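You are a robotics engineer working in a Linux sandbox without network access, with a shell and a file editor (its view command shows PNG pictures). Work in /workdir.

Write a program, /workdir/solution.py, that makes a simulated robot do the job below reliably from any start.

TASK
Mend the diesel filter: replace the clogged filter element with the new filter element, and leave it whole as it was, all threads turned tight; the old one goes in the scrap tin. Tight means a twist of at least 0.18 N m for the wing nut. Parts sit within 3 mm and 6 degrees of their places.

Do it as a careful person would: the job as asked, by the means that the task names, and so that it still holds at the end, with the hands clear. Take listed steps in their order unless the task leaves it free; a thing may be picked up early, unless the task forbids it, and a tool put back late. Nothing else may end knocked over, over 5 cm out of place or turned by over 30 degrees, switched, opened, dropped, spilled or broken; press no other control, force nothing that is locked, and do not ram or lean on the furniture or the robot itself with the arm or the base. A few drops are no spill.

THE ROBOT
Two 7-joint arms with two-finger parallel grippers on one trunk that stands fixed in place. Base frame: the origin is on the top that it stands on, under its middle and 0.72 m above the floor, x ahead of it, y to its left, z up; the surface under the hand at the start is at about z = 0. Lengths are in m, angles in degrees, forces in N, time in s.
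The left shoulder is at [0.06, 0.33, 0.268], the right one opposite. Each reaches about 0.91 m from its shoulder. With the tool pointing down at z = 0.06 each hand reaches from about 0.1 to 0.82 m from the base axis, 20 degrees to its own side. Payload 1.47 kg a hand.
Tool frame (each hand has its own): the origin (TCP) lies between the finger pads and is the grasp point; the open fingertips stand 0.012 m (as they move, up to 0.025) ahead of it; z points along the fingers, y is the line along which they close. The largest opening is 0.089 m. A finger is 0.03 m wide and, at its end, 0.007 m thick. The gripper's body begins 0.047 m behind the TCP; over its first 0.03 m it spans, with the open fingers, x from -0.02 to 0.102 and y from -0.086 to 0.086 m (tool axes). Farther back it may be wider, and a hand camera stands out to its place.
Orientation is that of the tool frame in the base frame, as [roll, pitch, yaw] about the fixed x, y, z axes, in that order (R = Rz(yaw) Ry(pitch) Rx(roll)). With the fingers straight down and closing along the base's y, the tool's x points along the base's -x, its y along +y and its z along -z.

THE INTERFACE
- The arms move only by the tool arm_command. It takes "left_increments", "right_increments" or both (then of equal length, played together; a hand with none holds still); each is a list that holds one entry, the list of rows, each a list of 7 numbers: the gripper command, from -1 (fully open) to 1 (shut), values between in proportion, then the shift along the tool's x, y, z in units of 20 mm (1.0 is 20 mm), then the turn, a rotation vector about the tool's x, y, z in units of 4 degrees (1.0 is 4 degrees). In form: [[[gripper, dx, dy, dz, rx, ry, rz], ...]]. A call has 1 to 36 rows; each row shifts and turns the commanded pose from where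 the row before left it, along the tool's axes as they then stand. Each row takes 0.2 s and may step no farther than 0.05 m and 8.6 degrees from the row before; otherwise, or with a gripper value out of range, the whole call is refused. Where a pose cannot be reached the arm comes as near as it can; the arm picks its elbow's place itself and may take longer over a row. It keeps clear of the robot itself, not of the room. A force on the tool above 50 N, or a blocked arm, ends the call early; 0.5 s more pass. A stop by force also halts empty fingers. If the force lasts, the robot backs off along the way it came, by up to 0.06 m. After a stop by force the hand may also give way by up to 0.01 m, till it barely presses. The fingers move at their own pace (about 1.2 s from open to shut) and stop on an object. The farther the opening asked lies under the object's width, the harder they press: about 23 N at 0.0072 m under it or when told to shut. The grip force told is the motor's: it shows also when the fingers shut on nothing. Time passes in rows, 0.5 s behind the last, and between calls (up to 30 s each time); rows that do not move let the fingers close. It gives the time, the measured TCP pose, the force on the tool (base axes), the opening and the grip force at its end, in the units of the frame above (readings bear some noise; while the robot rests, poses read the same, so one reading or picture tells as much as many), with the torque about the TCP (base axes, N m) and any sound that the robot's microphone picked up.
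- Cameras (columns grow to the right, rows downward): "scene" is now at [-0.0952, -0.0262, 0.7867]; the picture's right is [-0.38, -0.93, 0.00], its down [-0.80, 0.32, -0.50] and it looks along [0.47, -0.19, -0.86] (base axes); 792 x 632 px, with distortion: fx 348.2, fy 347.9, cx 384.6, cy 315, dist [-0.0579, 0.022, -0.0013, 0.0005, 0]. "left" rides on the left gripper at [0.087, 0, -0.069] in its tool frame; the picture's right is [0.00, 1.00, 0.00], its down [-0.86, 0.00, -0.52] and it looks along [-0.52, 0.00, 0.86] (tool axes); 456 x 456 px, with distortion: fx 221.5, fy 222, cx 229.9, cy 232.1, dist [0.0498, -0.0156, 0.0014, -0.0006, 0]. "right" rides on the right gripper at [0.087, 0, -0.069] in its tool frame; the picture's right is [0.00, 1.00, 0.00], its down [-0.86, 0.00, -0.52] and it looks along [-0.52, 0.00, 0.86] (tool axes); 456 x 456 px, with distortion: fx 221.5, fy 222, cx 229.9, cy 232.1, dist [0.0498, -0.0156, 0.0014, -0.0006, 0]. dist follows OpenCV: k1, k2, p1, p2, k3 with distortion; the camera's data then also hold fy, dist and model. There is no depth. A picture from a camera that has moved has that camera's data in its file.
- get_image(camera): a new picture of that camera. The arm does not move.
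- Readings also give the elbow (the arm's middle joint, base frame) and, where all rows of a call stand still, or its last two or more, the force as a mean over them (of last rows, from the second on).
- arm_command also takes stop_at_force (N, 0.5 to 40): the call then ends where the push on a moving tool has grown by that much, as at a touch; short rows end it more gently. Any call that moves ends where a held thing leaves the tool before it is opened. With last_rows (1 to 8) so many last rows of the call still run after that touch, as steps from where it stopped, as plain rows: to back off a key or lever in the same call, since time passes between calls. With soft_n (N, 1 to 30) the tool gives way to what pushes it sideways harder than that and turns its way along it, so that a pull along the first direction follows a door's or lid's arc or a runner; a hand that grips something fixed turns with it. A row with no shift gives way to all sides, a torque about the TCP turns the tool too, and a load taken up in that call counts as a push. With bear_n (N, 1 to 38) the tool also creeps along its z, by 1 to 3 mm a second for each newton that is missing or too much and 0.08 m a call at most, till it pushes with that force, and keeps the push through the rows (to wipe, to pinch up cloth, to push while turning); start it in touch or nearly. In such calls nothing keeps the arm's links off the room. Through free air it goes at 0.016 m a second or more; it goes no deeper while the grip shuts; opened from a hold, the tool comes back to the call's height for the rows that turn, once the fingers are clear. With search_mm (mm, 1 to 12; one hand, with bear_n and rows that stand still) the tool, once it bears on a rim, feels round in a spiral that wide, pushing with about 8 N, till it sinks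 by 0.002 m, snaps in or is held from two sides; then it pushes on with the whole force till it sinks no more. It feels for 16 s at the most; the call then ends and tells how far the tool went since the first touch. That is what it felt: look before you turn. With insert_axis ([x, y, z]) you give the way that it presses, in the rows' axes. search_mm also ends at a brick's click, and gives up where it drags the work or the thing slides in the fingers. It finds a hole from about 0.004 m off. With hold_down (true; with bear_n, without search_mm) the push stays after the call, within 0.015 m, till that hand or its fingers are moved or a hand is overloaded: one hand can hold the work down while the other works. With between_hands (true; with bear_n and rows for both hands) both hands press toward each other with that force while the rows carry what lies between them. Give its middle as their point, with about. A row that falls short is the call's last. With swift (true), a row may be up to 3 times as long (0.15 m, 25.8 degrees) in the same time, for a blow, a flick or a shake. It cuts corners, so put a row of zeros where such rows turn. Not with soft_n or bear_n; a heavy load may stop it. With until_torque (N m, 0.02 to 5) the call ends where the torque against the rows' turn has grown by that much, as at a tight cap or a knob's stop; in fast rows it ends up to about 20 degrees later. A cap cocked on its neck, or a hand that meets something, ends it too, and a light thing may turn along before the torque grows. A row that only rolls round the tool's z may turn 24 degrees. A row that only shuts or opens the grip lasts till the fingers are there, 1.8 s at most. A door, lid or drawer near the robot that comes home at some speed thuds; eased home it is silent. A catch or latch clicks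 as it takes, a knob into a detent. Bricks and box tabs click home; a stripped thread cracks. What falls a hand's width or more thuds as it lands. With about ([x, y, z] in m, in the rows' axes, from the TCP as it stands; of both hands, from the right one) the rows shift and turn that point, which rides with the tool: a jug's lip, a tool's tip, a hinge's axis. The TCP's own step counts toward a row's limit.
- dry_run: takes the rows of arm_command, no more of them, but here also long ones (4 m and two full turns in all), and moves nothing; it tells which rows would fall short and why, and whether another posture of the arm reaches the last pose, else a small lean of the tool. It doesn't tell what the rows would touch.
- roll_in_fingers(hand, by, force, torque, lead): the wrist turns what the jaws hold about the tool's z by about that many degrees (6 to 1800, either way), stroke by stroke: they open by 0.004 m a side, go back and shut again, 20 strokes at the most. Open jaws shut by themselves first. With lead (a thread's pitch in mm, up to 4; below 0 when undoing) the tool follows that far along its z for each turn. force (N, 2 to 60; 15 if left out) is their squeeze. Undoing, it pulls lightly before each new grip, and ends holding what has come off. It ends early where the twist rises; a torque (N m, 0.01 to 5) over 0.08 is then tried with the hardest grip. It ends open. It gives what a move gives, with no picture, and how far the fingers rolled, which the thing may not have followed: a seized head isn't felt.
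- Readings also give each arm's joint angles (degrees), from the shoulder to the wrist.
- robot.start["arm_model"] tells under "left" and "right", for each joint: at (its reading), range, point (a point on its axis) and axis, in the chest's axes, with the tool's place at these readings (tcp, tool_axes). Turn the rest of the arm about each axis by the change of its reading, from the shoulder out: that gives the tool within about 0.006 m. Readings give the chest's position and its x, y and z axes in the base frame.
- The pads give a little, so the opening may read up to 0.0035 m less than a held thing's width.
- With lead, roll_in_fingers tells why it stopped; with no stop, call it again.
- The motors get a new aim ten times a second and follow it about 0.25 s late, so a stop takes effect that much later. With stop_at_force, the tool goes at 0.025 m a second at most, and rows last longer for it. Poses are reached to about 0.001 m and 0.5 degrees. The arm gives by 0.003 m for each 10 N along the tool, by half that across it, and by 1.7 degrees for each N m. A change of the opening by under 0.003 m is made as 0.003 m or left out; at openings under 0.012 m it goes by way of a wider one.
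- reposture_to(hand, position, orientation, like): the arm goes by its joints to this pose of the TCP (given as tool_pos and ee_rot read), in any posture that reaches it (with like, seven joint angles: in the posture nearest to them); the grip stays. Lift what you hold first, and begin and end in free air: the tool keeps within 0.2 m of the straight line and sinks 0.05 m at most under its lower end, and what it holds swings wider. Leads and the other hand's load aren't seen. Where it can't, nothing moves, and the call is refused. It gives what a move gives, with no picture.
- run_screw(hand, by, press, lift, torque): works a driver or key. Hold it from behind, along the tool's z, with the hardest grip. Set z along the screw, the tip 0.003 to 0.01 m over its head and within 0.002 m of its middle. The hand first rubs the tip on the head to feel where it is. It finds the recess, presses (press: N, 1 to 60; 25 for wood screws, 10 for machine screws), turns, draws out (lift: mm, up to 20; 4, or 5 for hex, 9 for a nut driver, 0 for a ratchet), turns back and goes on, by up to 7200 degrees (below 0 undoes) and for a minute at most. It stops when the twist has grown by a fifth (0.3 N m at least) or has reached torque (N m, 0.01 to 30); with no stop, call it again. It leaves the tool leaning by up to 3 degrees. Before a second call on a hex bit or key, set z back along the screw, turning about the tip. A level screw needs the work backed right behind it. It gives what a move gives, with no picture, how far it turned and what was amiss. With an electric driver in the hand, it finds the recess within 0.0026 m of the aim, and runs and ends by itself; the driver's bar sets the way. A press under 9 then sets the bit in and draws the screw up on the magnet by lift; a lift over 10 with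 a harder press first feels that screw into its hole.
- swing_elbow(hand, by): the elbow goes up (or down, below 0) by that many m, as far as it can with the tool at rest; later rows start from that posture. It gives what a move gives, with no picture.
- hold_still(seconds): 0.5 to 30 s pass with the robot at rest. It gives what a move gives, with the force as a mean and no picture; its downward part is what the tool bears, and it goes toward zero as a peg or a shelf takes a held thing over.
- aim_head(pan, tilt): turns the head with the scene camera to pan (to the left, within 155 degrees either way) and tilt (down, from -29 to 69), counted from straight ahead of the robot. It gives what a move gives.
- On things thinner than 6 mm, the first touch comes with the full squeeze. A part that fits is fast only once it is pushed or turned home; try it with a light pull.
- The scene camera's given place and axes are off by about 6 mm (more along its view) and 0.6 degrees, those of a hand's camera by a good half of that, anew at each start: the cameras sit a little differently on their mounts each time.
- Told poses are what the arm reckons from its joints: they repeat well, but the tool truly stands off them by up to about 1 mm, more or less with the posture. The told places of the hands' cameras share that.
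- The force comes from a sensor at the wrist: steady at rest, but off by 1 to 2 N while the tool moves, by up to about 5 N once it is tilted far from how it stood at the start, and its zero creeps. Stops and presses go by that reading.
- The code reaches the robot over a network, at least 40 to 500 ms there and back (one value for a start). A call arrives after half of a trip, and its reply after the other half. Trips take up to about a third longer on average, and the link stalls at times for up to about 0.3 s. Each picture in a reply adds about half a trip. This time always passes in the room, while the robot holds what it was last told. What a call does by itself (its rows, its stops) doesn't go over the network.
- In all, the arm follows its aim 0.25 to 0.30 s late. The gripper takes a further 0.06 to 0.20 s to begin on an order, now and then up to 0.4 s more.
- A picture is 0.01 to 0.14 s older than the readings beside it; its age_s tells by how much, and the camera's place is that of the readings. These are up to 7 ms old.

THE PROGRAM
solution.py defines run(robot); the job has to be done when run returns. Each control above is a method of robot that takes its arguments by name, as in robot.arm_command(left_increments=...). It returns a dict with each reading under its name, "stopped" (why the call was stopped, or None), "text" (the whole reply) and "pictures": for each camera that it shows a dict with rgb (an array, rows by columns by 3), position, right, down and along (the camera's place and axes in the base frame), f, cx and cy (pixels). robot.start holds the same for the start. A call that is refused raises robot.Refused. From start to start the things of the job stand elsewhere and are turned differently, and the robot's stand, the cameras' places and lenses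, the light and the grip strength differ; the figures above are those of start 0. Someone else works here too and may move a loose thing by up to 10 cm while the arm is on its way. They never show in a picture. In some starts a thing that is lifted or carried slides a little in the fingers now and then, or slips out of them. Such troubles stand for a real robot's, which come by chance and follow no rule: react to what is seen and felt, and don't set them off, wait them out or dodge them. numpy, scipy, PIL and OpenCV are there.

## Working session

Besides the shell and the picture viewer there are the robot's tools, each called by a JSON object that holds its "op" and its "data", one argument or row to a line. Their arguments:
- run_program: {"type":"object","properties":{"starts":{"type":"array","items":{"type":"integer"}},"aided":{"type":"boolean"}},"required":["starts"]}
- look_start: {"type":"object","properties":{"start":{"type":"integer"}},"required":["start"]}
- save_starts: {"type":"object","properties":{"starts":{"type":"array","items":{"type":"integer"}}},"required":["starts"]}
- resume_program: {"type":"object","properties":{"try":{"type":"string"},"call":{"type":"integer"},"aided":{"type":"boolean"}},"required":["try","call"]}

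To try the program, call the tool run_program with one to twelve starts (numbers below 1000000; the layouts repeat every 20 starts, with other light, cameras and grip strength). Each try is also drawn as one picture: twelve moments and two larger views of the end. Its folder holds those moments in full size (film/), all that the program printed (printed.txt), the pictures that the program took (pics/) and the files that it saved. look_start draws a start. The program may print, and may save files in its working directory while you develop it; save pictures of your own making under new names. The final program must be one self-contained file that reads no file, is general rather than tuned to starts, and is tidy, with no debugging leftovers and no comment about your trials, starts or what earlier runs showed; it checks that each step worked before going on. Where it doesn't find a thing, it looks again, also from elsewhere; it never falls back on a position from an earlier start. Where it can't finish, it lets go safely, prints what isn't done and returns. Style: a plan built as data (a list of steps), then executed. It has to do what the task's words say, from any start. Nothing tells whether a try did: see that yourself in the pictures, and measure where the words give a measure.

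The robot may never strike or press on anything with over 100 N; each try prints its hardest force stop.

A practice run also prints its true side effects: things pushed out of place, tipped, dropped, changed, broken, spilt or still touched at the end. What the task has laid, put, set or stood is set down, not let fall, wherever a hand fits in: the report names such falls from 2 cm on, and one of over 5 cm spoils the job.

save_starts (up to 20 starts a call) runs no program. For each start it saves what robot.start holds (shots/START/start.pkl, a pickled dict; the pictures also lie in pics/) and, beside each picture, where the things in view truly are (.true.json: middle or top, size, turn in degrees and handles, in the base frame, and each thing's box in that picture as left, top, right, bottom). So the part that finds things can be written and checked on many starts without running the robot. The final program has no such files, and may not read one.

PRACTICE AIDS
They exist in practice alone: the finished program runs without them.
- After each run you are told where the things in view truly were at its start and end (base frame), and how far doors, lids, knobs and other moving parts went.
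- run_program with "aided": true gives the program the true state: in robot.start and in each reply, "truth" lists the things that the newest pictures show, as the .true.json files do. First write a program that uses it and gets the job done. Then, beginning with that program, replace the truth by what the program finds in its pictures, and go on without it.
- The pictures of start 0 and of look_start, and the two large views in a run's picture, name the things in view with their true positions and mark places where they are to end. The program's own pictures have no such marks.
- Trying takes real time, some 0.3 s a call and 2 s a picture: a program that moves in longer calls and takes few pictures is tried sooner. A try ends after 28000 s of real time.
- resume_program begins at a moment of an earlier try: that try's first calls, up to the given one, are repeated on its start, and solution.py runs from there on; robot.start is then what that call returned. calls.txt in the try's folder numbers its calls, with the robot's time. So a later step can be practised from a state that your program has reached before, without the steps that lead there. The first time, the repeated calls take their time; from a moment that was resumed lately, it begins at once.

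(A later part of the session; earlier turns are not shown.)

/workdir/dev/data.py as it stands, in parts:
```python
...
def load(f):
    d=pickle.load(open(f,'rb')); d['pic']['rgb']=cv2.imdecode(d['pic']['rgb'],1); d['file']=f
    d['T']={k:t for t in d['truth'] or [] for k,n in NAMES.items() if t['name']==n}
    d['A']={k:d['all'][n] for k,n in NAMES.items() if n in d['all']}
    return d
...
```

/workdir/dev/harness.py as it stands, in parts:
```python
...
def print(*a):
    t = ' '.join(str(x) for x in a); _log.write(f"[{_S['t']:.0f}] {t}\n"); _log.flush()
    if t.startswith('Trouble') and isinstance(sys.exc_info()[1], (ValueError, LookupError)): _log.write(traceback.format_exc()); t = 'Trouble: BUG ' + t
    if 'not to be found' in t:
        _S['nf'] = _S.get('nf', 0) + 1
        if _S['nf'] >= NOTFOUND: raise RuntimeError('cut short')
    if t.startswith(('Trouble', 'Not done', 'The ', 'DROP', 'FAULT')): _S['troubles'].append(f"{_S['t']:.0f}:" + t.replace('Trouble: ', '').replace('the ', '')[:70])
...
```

View /tmp/ends.png

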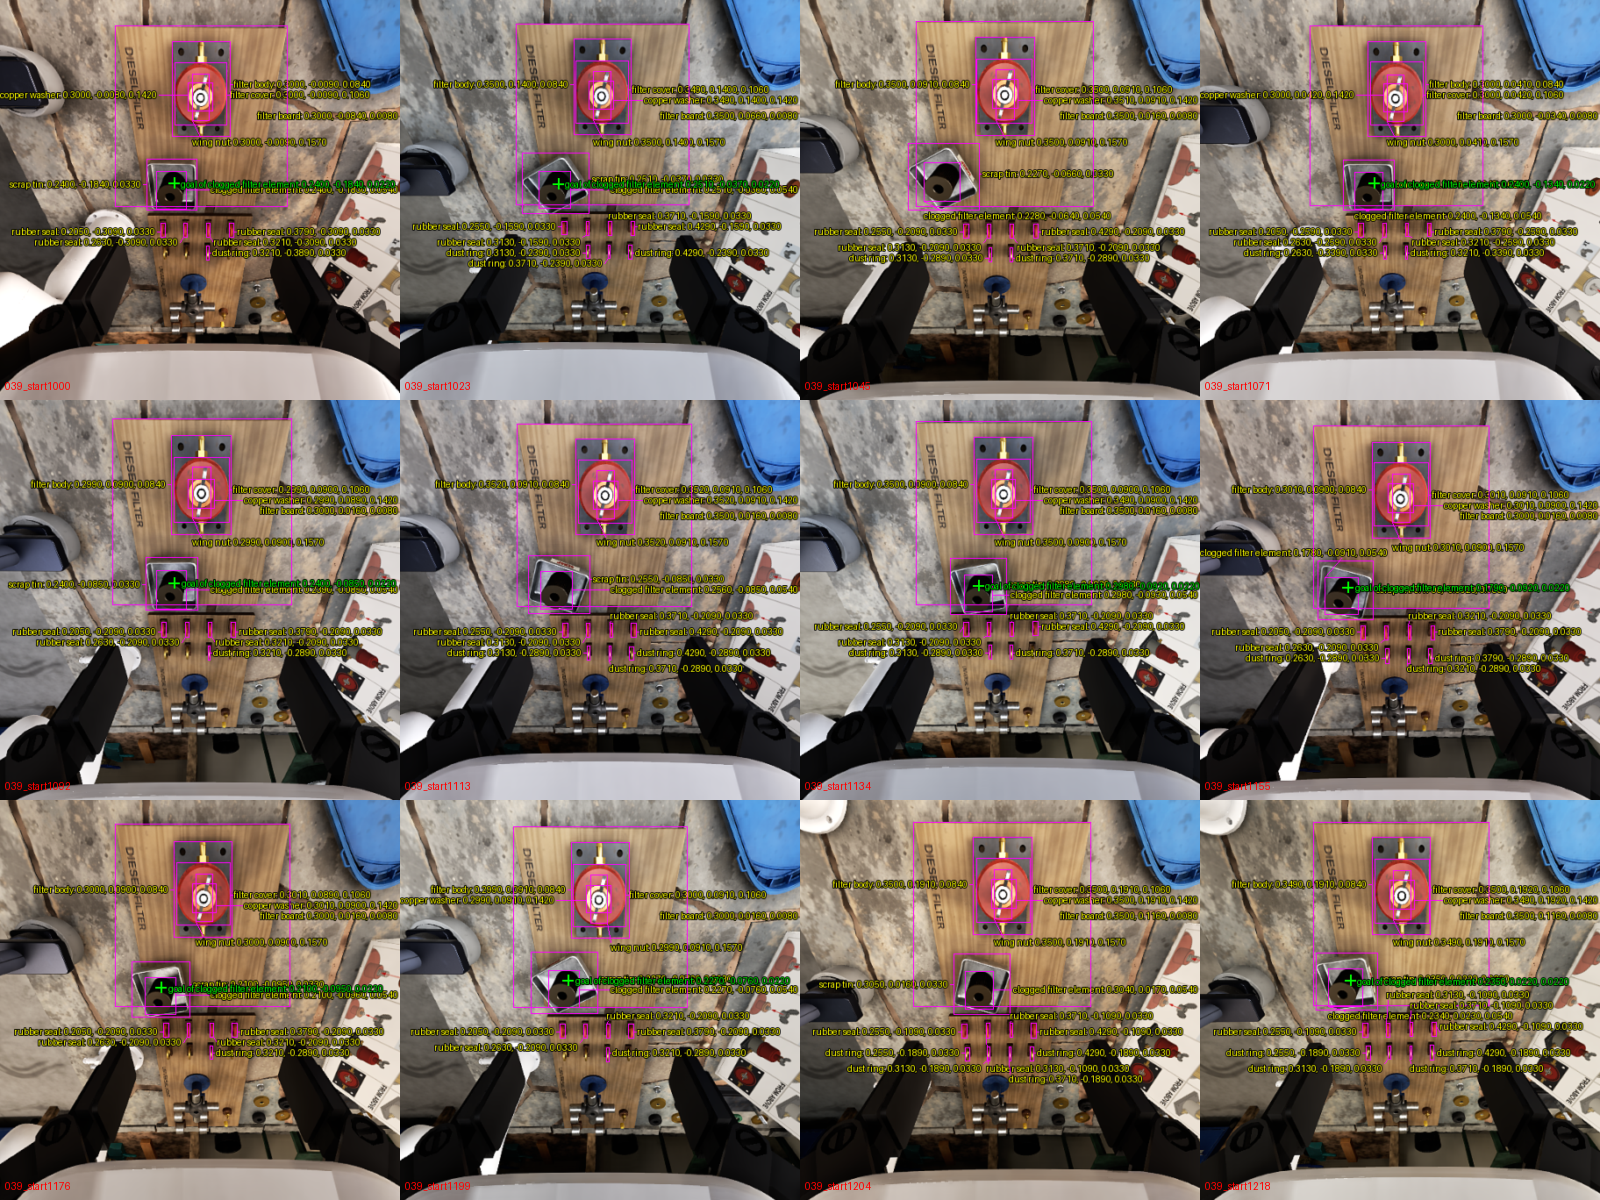

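View /tmp/v1218.png

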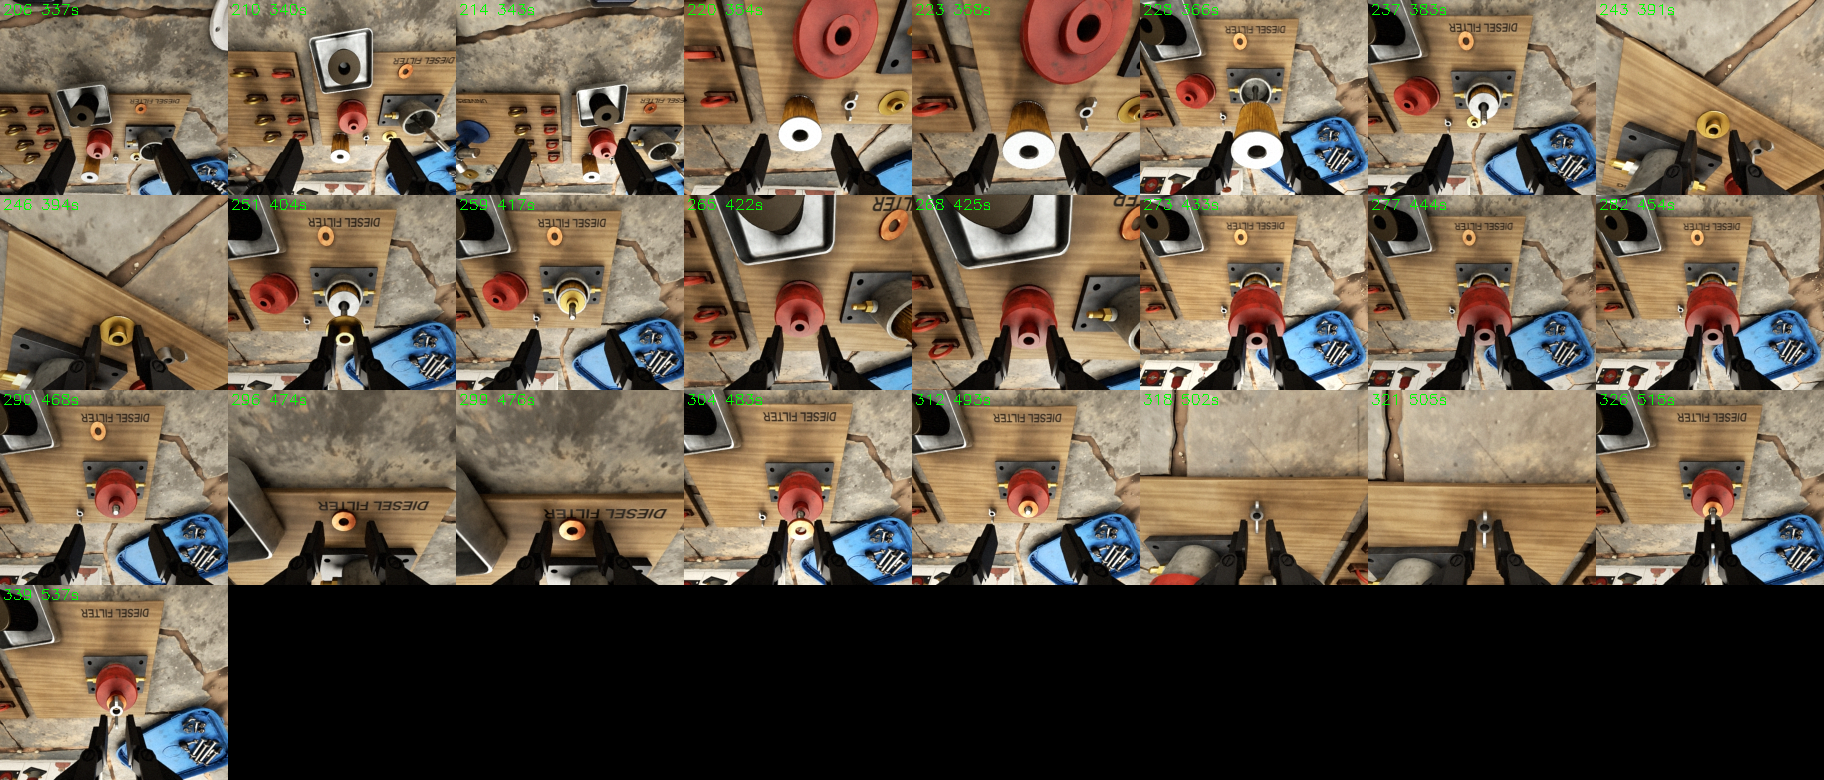

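View /tmp/v1176.png

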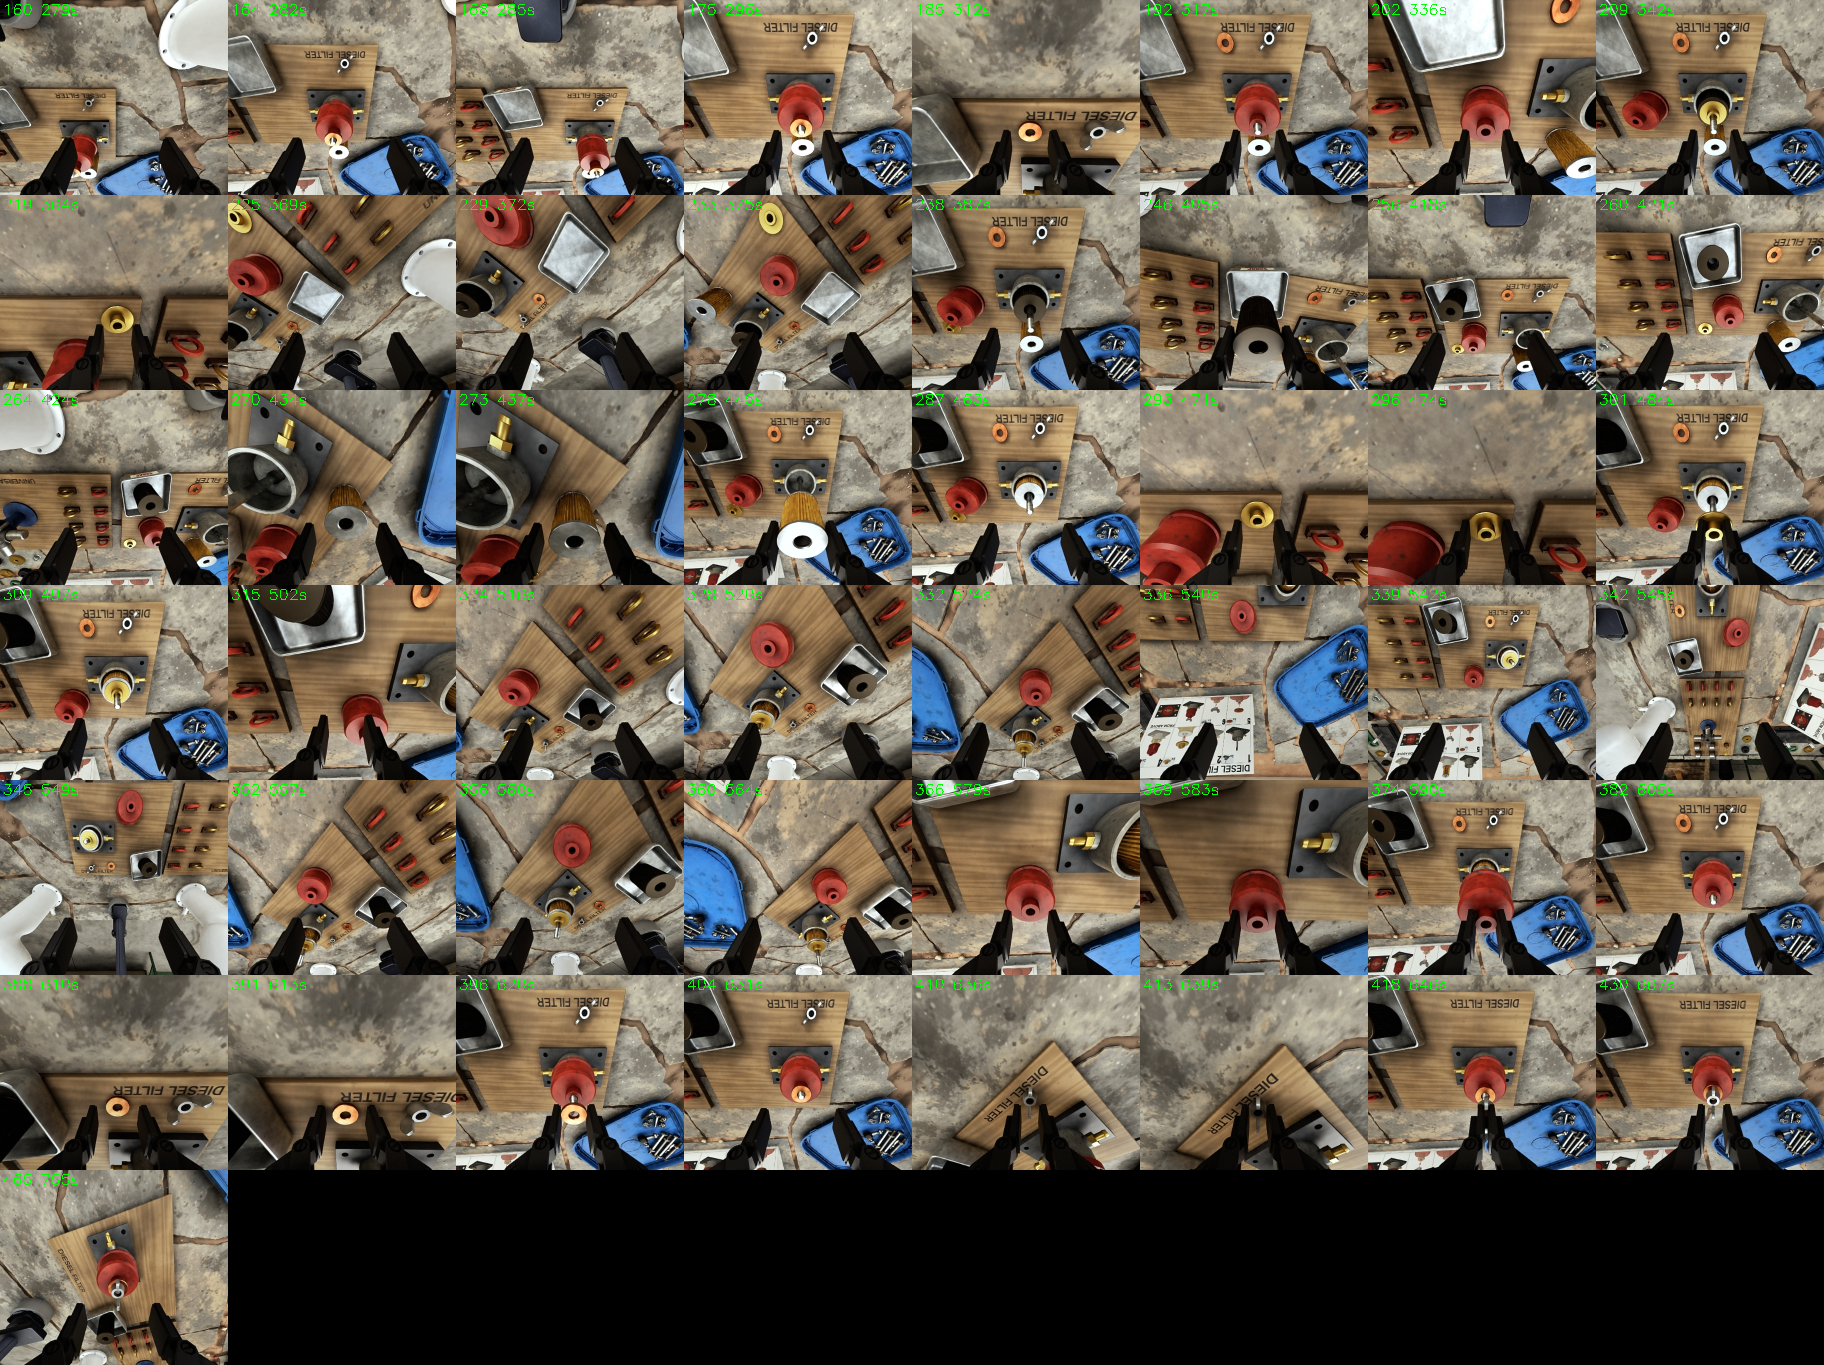

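```bash
cd /workdir && python3 - <<'E'
import glob,cv2,numpy as np,json
tiles=[]
for R in sorted(glob.glob('runs/039_start*')):
    pics=sorted([f for f in glob.glob(R+'/pics/*_right.png') if not f.split('/')[-1].startswith('000')],key=lambda f:int(f.split('/')[-1].split('_')[0]))
    cams=[json.load(open(f[:-4]+'.json')) for f in pics]
    best=None
    for f,c in zip(pics,cams):
        al=np.array(c['along']); p=np.array(c['position'])
        if al[0]<0.48 or abs(al[1])>0.05 or not 0.27<p[2]<0.29: continue
        im=cv2.imread(f); h=cv2.cvtColor(im[190:240,205:255],cv2.COLOR_BGR2HSV)
        brass=np.mean((h[...,0]>18)&(h[...,0]<34)&(h[...,1]>70)&(h[...,2]>150))
        if brass>0.25: best=(f,im)
    if best is None: print(R,'none'); tiles.append(np.zeros((300,300,3),np.uint8)); continue
    t=best[1][60:360,80:380].copy(); cv2.putText(t,R[-4:]+' '+best[0].split('/')[-1][:3]+f'/{len(pics)}',(2,16),0,0.55,(0,255,0),2); tiles.append(t)
cv2.imwrite('/tmp/plates.png',np.vstack([np.hstack(tiles[i:i+6]) for i in (0,6)]))
E
cmp solution.py final_v4.py && cmp solution.py runs/039_start1199/solution.py && echo same; grep -n -i "start [0-9]\|trial\|earlier run\|debug\|todo\|open(" solution.py; grep -n "print(" solution.py; head -20 solution.py
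```

```text
same
965:def footprint(load, lean):
1098:        foot, sample, found = footprint(load, stance.lean)[0], load.points[::1 + len(load.points) // 150], []
1140:        spots, drawbacks = self.free_spots(footprint(load, stance.lean)[1], things + booked)
1149:        spot = tin.outward(3 * MM * UP) + footprint(load, stance.lean)[1] * np.sin(np.radians(tin.tilt)) * UP
1693:        print(f'The wing nut is turned tight with {max(torques):.2f} N m.')
1841:                print(f'Trouble: {trouble}')
1875:            print('Not done:', '; '.join(title for title, *_ in PLAN[number:]))
1877:    print('The filter is mended.')
"""Replaces the element of a diesel filter.

The right hand's camera finds each thing by fitting a model of its shape to the edges in the pictures. The hand
takes the filter apart, puts the clogged element in the scrap tin and builds the filter up again round the new one.
Each step checks its outcome by sight or touch, and begins anew if a part has been moved or has slipped.
The plan is the list PLAN at the end.
"""
from contextlib import suppress
from dataclasses import dataclass, replace
from functools import cached_property, lru_cache
from itertools import chain, filterfalse, islice, product
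from typing import NamedTuple

import cv2
import numpy as np
from scipy.spatial.transform import Rotation

MM = 0.001
UP = np.array([0.0, 0.0, 1.0])
```

View /tmp/plates.png

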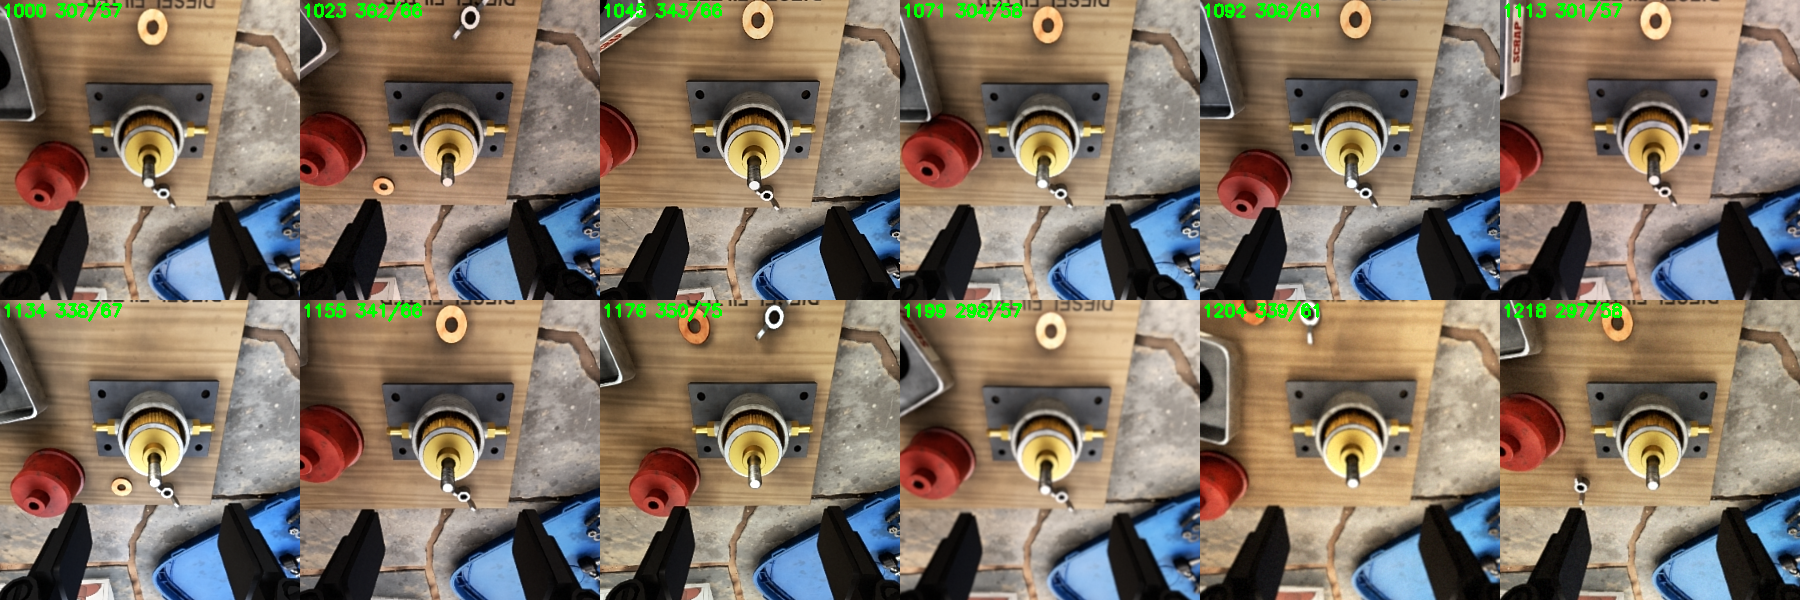

